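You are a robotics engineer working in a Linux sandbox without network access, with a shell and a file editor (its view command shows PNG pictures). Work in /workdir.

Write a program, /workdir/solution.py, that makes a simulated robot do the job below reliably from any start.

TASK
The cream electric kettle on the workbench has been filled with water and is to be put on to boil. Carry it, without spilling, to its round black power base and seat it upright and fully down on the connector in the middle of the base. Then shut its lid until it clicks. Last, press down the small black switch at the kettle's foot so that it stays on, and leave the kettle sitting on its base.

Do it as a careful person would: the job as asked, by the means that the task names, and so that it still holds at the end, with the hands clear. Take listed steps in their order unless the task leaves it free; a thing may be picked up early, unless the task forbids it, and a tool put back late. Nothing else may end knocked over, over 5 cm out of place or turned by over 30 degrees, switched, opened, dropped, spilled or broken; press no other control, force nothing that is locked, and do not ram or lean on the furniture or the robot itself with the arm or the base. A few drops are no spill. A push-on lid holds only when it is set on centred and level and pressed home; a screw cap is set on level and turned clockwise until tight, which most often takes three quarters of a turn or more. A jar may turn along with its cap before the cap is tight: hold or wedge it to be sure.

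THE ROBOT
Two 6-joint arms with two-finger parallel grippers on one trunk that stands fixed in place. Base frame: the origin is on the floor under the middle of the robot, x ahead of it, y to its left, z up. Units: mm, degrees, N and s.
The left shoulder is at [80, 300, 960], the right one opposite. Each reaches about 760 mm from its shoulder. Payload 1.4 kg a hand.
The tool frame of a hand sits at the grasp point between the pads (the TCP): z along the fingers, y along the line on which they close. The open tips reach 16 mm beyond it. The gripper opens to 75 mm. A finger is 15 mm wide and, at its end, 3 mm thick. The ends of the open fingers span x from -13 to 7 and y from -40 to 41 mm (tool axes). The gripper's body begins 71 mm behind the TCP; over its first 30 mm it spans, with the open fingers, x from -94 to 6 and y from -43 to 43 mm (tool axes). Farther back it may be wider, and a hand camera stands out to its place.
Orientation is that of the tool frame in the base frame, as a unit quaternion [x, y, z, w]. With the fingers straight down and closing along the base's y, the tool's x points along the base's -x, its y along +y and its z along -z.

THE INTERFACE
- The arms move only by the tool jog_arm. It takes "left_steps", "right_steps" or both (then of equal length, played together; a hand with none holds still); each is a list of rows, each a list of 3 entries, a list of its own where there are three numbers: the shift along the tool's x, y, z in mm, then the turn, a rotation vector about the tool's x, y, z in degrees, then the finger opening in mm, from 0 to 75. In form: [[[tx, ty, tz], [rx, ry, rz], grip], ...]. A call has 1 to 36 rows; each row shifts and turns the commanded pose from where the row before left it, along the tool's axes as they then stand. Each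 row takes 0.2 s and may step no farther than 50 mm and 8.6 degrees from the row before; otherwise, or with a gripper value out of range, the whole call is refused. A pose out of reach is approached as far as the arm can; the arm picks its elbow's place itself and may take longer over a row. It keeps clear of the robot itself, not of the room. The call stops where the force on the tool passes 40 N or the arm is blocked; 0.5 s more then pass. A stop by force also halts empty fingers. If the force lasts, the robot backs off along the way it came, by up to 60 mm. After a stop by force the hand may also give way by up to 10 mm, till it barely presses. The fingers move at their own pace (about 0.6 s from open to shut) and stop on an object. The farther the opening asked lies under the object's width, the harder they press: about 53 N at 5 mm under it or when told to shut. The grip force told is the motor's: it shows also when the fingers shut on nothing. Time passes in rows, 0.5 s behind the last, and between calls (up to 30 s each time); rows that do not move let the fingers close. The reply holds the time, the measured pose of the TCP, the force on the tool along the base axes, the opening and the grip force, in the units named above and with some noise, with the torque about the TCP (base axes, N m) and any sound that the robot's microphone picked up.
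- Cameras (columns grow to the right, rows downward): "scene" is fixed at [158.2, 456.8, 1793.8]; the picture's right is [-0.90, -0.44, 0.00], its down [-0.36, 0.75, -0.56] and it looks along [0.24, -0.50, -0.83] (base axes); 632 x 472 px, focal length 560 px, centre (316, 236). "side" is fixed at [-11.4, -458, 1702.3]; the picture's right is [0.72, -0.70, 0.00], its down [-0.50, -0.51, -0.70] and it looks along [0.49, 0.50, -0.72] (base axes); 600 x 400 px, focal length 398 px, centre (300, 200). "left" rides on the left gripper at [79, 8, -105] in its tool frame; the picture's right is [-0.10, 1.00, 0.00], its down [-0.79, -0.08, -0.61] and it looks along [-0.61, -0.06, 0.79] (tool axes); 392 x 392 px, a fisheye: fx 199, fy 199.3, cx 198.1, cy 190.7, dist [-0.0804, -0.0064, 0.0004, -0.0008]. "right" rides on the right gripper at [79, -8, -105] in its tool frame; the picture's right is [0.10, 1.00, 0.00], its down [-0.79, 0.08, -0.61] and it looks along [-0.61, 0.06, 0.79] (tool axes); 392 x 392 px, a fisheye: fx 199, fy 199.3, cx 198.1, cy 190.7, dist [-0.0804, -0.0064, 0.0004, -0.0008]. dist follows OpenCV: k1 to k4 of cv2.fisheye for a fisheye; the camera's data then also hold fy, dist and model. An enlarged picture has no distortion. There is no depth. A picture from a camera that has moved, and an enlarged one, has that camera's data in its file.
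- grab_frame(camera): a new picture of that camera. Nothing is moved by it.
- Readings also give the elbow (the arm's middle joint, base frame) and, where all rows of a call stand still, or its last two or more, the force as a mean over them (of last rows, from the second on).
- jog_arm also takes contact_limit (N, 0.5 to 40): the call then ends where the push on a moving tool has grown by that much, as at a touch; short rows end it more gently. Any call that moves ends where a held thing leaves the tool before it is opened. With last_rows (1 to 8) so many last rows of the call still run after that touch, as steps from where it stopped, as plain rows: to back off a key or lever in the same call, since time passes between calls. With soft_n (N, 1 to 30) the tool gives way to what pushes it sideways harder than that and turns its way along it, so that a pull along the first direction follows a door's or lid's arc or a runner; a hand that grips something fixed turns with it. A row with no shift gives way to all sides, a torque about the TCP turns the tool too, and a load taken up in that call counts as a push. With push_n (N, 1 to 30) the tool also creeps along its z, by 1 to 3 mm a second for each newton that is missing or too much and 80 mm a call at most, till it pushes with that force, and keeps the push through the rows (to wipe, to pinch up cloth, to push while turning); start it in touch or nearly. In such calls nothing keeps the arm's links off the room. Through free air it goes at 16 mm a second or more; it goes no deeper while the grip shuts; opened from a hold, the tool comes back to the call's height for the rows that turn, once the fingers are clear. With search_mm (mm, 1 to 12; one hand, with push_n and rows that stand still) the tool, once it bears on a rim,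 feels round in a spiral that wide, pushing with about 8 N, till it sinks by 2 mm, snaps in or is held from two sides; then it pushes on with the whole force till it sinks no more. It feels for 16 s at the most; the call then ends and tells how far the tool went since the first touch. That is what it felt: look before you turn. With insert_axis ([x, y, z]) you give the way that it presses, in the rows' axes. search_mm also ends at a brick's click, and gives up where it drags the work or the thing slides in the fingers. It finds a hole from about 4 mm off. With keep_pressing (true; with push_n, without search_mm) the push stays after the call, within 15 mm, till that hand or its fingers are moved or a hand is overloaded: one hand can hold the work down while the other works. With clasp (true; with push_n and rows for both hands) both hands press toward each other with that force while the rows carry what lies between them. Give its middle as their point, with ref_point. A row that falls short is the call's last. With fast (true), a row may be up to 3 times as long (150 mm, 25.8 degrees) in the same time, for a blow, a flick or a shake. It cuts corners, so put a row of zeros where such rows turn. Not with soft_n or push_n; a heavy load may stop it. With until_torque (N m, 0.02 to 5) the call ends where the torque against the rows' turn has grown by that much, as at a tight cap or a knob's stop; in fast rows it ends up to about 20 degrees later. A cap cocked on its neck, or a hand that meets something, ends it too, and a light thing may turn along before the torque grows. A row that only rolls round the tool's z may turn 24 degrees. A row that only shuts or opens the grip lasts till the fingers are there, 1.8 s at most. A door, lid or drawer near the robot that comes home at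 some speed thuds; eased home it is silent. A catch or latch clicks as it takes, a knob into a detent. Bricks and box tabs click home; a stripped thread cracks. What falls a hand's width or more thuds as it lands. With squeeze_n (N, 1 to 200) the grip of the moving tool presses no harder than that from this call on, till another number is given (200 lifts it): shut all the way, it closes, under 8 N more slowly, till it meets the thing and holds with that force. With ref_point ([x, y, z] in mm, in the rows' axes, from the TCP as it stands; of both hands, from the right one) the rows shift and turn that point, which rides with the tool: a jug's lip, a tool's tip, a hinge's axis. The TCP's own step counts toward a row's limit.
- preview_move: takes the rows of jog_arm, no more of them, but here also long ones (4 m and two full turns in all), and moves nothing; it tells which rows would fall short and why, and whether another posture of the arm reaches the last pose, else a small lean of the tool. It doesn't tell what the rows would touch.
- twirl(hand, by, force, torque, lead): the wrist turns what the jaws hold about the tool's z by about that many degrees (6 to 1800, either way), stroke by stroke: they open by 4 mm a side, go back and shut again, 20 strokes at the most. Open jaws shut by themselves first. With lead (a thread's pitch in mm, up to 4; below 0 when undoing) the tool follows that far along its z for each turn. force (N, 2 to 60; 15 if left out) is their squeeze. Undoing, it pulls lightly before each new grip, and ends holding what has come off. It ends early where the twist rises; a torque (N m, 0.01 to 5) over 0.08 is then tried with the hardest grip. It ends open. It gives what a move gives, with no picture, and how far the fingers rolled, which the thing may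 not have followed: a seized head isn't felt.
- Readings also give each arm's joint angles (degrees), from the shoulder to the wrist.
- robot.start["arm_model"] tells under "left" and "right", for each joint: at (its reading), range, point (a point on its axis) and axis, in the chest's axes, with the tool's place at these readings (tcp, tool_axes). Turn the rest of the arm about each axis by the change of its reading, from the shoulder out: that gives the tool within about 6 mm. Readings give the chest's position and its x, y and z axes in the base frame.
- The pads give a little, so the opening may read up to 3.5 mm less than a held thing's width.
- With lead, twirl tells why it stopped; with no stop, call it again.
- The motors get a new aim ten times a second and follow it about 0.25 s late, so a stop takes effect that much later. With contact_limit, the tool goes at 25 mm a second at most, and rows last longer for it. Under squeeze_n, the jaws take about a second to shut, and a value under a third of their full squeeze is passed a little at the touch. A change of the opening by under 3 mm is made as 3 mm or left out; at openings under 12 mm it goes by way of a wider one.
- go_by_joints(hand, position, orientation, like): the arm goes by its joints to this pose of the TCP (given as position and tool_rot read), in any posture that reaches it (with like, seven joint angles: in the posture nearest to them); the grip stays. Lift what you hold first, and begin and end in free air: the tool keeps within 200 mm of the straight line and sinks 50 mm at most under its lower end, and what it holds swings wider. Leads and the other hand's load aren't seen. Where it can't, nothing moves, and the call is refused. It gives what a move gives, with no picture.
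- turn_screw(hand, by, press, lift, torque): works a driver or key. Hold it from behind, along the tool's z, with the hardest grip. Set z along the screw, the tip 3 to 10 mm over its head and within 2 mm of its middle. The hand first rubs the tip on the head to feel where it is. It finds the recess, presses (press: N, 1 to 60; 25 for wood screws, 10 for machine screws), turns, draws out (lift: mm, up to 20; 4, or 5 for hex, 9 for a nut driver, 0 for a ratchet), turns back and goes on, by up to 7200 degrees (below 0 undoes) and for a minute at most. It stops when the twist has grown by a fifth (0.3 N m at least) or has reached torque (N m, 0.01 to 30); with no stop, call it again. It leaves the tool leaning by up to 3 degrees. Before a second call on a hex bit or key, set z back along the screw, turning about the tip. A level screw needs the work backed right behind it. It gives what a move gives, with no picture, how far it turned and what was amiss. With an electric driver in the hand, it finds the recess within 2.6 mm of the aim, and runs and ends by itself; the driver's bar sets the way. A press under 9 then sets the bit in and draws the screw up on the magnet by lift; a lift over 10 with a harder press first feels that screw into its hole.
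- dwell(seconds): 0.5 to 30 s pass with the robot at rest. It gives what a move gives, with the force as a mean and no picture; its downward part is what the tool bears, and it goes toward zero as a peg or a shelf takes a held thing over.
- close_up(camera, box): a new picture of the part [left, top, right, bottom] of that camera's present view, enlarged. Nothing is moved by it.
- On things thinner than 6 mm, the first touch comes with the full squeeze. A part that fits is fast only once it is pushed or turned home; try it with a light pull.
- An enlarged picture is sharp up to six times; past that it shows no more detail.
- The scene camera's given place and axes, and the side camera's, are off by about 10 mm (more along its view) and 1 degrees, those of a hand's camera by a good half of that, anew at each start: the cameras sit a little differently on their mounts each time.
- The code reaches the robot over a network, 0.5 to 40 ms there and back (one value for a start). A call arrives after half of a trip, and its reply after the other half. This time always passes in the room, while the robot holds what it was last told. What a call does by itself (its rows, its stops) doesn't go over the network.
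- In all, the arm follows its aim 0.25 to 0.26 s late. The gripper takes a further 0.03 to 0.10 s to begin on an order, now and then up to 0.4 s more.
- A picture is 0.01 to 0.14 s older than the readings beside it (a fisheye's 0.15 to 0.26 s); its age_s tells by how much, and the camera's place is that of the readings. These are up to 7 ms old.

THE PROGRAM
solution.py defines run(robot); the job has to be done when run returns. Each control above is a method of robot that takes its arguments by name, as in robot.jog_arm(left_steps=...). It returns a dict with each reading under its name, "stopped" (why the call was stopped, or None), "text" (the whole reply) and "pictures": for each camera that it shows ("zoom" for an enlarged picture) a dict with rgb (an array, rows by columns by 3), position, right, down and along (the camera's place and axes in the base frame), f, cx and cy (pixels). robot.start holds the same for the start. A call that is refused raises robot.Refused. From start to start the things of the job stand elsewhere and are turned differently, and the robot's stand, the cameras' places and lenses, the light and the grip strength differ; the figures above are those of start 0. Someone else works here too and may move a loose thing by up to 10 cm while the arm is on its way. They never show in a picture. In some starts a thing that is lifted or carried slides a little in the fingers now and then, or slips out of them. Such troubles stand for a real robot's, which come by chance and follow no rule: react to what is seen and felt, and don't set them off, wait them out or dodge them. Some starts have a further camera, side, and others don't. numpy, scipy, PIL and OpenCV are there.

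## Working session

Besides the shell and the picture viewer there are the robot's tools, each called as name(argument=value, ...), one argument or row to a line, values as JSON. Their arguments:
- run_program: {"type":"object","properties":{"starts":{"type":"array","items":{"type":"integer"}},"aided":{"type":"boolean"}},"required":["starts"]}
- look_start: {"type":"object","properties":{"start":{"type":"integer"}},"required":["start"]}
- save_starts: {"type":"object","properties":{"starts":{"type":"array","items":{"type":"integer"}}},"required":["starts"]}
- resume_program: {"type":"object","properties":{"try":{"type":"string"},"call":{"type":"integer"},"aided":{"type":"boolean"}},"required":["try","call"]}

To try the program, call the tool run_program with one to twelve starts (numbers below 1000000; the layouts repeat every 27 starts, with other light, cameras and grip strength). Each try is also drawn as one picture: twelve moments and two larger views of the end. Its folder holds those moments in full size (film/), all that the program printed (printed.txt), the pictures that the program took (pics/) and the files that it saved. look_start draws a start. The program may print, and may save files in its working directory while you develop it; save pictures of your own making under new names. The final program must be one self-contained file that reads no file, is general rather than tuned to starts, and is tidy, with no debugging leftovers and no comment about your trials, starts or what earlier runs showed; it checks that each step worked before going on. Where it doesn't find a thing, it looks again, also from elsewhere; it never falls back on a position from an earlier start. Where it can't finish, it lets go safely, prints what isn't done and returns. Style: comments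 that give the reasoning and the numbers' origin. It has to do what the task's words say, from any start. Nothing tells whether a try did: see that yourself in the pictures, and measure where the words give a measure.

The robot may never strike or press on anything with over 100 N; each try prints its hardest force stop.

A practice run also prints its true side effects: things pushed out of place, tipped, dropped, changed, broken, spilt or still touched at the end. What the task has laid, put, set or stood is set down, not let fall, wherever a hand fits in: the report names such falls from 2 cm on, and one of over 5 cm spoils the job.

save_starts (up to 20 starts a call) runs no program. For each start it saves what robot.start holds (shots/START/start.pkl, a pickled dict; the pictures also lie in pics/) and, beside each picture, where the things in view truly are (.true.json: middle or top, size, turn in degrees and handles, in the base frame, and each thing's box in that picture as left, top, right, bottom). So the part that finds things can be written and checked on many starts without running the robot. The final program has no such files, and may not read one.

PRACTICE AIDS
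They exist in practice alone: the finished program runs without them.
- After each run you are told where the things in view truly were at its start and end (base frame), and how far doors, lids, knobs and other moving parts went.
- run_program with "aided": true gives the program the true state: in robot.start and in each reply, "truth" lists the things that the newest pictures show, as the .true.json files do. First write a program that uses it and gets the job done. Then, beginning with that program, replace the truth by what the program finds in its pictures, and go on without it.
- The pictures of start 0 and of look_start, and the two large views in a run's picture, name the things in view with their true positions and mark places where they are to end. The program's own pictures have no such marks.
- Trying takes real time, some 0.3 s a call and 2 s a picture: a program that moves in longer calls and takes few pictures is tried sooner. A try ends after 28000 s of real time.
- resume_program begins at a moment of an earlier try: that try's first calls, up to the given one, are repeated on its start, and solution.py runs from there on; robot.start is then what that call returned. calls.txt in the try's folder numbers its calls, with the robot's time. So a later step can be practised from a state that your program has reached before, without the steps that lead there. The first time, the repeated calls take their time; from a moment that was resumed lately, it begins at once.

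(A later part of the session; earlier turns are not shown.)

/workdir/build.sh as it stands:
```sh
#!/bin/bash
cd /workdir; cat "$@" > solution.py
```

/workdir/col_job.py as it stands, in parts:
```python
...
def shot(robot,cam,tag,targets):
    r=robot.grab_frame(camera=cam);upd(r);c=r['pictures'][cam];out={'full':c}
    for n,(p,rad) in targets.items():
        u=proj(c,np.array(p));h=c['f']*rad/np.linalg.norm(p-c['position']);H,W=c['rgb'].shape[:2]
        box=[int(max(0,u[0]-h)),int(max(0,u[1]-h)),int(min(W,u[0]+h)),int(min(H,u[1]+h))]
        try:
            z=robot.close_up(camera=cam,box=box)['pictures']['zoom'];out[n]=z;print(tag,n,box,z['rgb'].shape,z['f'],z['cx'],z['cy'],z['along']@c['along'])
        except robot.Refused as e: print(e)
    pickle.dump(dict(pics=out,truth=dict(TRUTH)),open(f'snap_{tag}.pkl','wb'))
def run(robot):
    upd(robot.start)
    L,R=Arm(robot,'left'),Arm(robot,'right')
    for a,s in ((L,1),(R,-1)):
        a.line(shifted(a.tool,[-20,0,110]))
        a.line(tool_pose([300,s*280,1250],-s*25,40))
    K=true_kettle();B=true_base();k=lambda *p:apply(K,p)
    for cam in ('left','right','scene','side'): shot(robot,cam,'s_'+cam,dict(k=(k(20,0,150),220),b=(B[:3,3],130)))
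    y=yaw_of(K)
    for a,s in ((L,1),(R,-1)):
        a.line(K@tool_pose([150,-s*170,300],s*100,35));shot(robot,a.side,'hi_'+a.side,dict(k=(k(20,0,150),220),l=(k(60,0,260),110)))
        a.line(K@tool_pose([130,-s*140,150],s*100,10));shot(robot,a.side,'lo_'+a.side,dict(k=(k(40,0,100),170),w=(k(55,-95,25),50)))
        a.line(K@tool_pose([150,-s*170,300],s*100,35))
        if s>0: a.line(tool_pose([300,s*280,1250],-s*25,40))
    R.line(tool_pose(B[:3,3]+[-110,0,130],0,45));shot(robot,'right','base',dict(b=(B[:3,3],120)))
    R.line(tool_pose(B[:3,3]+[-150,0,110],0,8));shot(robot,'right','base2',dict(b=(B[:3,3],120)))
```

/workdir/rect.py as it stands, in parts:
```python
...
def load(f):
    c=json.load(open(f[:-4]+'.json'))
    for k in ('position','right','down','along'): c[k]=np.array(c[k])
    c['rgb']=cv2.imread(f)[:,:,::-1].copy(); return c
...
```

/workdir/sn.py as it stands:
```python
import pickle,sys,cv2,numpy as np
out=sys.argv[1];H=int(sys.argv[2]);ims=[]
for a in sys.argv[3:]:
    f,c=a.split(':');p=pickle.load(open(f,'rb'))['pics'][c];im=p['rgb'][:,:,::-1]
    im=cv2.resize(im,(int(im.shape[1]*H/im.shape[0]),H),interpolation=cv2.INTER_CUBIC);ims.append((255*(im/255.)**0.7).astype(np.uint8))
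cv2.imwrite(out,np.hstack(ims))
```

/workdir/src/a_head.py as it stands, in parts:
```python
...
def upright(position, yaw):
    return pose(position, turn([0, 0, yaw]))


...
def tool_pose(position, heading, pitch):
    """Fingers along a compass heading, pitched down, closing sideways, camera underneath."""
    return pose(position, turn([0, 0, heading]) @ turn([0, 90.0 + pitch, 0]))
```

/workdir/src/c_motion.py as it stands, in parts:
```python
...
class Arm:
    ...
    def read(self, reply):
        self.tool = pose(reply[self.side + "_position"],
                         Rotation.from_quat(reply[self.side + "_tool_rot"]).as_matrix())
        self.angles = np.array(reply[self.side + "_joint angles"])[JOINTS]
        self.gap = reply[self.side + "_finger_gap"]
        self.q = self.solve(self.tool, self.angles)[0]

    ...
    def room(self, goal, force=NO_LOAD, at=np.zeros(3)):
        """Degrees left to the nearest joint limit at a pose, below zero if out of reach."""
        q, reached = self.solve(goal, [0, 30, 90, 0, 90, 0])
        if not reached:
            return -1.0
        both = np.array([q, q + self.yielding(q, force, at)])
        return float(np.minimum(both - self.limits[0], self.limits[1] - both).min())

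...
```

```bash
cd /workdir && cat > off.py <<'E'
import pickle,types,sys
exec(open('/workdir/src/a_head.py').read());exec(open('/workdir/src/c_motion.py').read())
np.set_printoptions(precision=1,suppress=True,linewidth=200)
robot=types.SimpleNamespace(start=pickle.load(open('/workdir/shots/0/start.pkl','rb')))
L,R=Arm(robot,'left'),Arm(robot,'right')
E
python3 -c "
exec(open('off.py').read())
print(L.limits, L.zero, L.points, L.axes)
for pitch in (20,30,40,50,60):
  print('pitch',pitch)
  for z in (1100,1150,1200,1250,1300):
    print(z,[round(L.room(tool_pose([x,280,z],-25,pitch))) for x in (250,300,350,400,450,500)])
"
```

```text
[[-148.  -88.    2.  -88.    2. -118.]
 [ 173.  118.  175.   88.  178.  118.]] [-0.1 26.7 93.3 59.5 90.4 -0.3] [[  60.1  299.9  919.1]
 [  80.1  299.9  960. ]
 [ 198.7  300.2 1195.9]
 [ 440.9  300.9 1125.5]
 [ 481.1  301.  1051.9]
 [ 441.9  301.2 1016.2]] [[ 0.  0. -1.]
 [-0.  1.  0.]
 [-0.  1.  0.]
 [-0.  1.  0.]
 [ 1.  0.  0.]
 [-0. -0.  1.]]
pitch 20
1100 [31, 39, 47, 52, 57, 58]
1150 [28, 43, 52, 55, 57, 58]
1200 [20, 35, 43, 49, 53, 54]
1250 [11, 25, 33, 38, 40, 41]
1300 [-1, 13, 20, 23, 24, -1]
pitch 30
1100 [28, 40, 48, 54, 58, 59]
1150 [20, 31, 38, 43, 46, 47]
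1200 [11, 21, 28, 32, 34, 34]
1250 [1, 10, 16, 18, 18, 7]
1300 [-1, -1, -1, -1, -1, -1]
pitch 40
1100 [22, 30, 36, 40, 42, 42]
1150 [13, 20, 26, 29, 30, 29]
1200 [3, 9, 14, 16, 15, 7]
1250 [-1, -1, -1, -1, -1, -1]
1300 [-1, -1, -1, -1, -1, -1]
pitch 50
1100 [14, 21, 25, 27, 27, 25]
1150 [5, 10, 13, 14, 13, 5]
1200 [-1, -1, -1, -1, -1, -1]
1250 [-1, -1, -1, -1, -1, -1]
1300 [-1, -1, -1, -1, -1, -1]
pitch 60
1100 [7, 11, 14, 14, 12, 3]
1150 [-1, -1, 1, -1, -1, -1]
1200 [-1, -1, -1, -1, -1, -1]
1250 [-1, -1, -1, -1, -1, -1]
1300 [-1, -1, -1, -1, -1, -1]
```

```bash
cd /workdir && sed -i 's/\[300,s\*280,1250\],-s\*25,40/[330,s*280,1190],-s*25,36/g' col_job.py && python3 -c "
exec(open('off.py').read())
K=upright([532,43,854],-177);B=np.array([585,-199,854])
for a,s in ((L,1),(R,-1)):
  print([a.room(p) for p in (tool_pose([330,s*280,1190],-s*25,36),K@tool_pose([150,-s*170,300],s*100,35),K@tool_pose([130,-s*140,150],s*100,10))])
print(R.room(tool_pose(B+[-110,0,130],0,45)),R.room(tool_pose(B+[-150,0,110],0,8)))
" && ./build.sh src/a_head.py src/c_motion.py aid.py col_job.py
```

```text
[19.796633110177098, -1.0, 10.528183114974574]
[19.82965265752327, 1.3253220873920526, 15.268008815003505]
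63.85642915276057 18.962609684585544
```

```bash
cd /workdir && sed -i 's/\[150,-s\*170,300\],s\*100,35/[110,-s*170,290],s*80,30/g; s/\[130,-s\*140,150\],s\*100,10/[125,-s*140,150],s*90,10/' col_job.py && python3 -c "
exec(open('off.py').read())
K=upright([532,43,854],-177);B=np.array([585,-199,854])
for a,s in ((L,1),(R,-1)):
  print([a.room(p) for p in (K@tool_pose([110,-s*170,290],s*80,30),K@tool_pose([125,-s*140,150],s*90,10))])
" && ./build.sh src/a_head.py src/c_motion.py aid.py col_job.py
```

```text
[-1.0, 8.316707443678178]
[-1.0, 8.557409559695746]
```

run_program(
  starts=[13],
  aided=true,
)

```text
start 13: the program crashed; ended at 11 s after 16 calls; force stops 0; side effects: none; picture: runs/012_start13/film.png
truly, at the start (base frame, mm): kettle middle [501.0, 41.0, 952.0], turned -177.0 degrees; kettle base top [585.0, -199.0, 871.0], turned -175.0 degrees; kettle lid middle [479.0, 39.0, 1111.0], turned to 81.9 degrees (shut 0.0, open 82.0); kettle switch middle [472.0, 136.0, 877.0], turned to -0.0 degrees (shut 0.0, open 14.0); plastic sheet middle [497.0, 300.0, 856.0], turned -94.0 degrees; blister mould middle [509.0, 445.0, 858.0], turned -94.0 degrees; radio volume knob middle [456.0, -491.0, 910.0], turned to 0.0 degrees (shut 0.0, open 270.0); radio middle [512.0, -443.0, 951.0], turned -94.0 degrees; scenery drawer middle [574.0, 214.0, 719.0], slid to 0.0 (shut 0.0, open 330.0); vacuum former power switch middle [652.0, 378.0, 896.0], turned to -12.0 degrees (shut -12.0, open 12.0); radio tuning knob middle [453.0, -538.0, 910.0], turned to 0.0 degrees (shut 0.0, open 270.0); tea drawer middle [534.0, -315.0, 719.0], slid to 0.0 (shut 0.0, open 330.0); kettle base middle [585.0, -199.0, 866.0], turned 5.0 degrees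; filament spool middle [531.0, 608.0, 887.0], turned 116.0 degrees; vacuum former middle [757.0, 280.0, 901.0], turned -94.0 degrees; battery charger volts knob middle [671.0, -373.0, 933.0], turned to 0.0 degrees (shut 0.0, open 270.0)
truly, at the end (base frame, mm): kettle middle [501.0, 41.0, 952.0], turned -177.0 degrees; kettle base top [585.0, -199.0, 871.0], turned -175.0 degrees; kettle lid middle [479.0, 39.0, 1111.0], turned to 81.9 degrees (shut 0.0, open 82.0); kettle switch middle [472.0, 136.0, 877.0], turned to -0.0 degrees (shut 0.0, open 14.0); radio middle [512.0, -443.0, 951.0], turned -94.0 degrees; radio volume knob middle [456.0, -491.0, 910.0], turned to 0.0 degrees (shut 0.0, open 270.0); plastic sheet middle [497.0, 300.0, 856.0], turned -94.0 degrees; radio tuning knob middle [453.0, -538.0, 910.0], turned to 0.0 degrees (shut 0.0, open 270.0); blister mould middle [509.0, 445.0, 858.0], turned -94.0 degrees; kettle base middle [585.0, -199.0, 866.0], turned 5.0 degrees; vacuum former vacuum key middle [641.0, 229.0, 896.0], slid to -0.0 (shut 0.0, open 3.0); battery charger volts knob middle [671.0, -373.0, 933.0], turned to 0.0 degrees (shut 0.0, open 270.0)
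truly, parts that move: kettle lid turns from 0 (shut) to 82 (open) degrees: 81.9 at the start, 81.9 to 81.9 on the way, 81.9 at the end; kettle switch turns from 0 (shut) to 14 (open) degrees: -0 at the start, -0 to -0 on the way, -0 at the end; radio volume knob turns from 0 (shut) to 270 (open) degrees: 0 at the start, 0 to 0 on the way, 0 at the end; scenery drawer slides from 0 (shut) to 330 (open) mm: 0 at the start, 0 to 0 on the way, 0 at the end; vacuum former power switch turns from -12 (shut) to 12 (open) degrees: -12 at the start, -12 to -12 on the way, -12 at the end; radio tuning knob turns from 0 (shut) to 270 (open) degrees: 0 at the start, 0 to 0 on the way, 0 at the end; tea drawer slides from 0 (shut) to 330 (open) mm: 0 at the start, 0 to 0 on the way, 0 at the end; battery charger volts knob turns from 0 (shut) to 270 (open) degrees: 0 at the start, 0 to 0 on the way, 0 at the end
s_left k [42, 14, 231, 203] (392, 392, 3) 161.9 347.1 347.1 0.99999209
s_left b [70, 64, 140, 134] (392, 392, 3) 510.9 552.3 546.7 0.99999209
s_right k [195, 34, 364, 203] (392, 392, 3) 175.2 16.0 375.6 0.99993861
s_right b [137, 0, 237, 100] (392, 392, 3) 154.9 332.0 332.0 0.99993861
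s_scene k [119, 170, 457, 472] (472, 632, 3) 1013.4 359.8 103.2 0.99992681
s_scene b [82, 247, 240, 405] (472, 632, 3) 1937.0 779.0 -32.9 0.99992681
s_side k [233, 90, 414, 270] (400, 600, 3) 882.9 247.8 244.4 1.00003358
s_side b [335, 231, 439, 335] (400, 600, 3) 1528.1 -34.6 -119.2 1.00003358
Traceback (most recent call last):
  File "solution.py", line 285, in run
    a.line(K@tool_pose([110,-s*170,290],s*80,30));shot(robot,a.side,'hi_'+a.side,dict(k=(k(20,0,150),220),l=(k(60,0,260),110)))
    ~~~~~~^^^^^^^^^^^^^^^^^^^^^^^^^^^^^^^^^^^^^^^
  File "solution.py", line 213, in line
    self.follow([blend(self.tool, goal, s) for s in eased(rows)], **options)
    ~~~~~~~~~~~^^^^^^^^^^^^^^^^^^^^^^^^^^^^^^^^^^^^^^^^^^^^^^^^^^^^^^^^^^^^^
  File "solution.py", line 205, in follow
    raise Setback(f"{self.side} arm cannot reach {goal[:3, 3].round()}")
<run_path>.Setback: left arm cannot reach [ 379.  236. 1164.]
```

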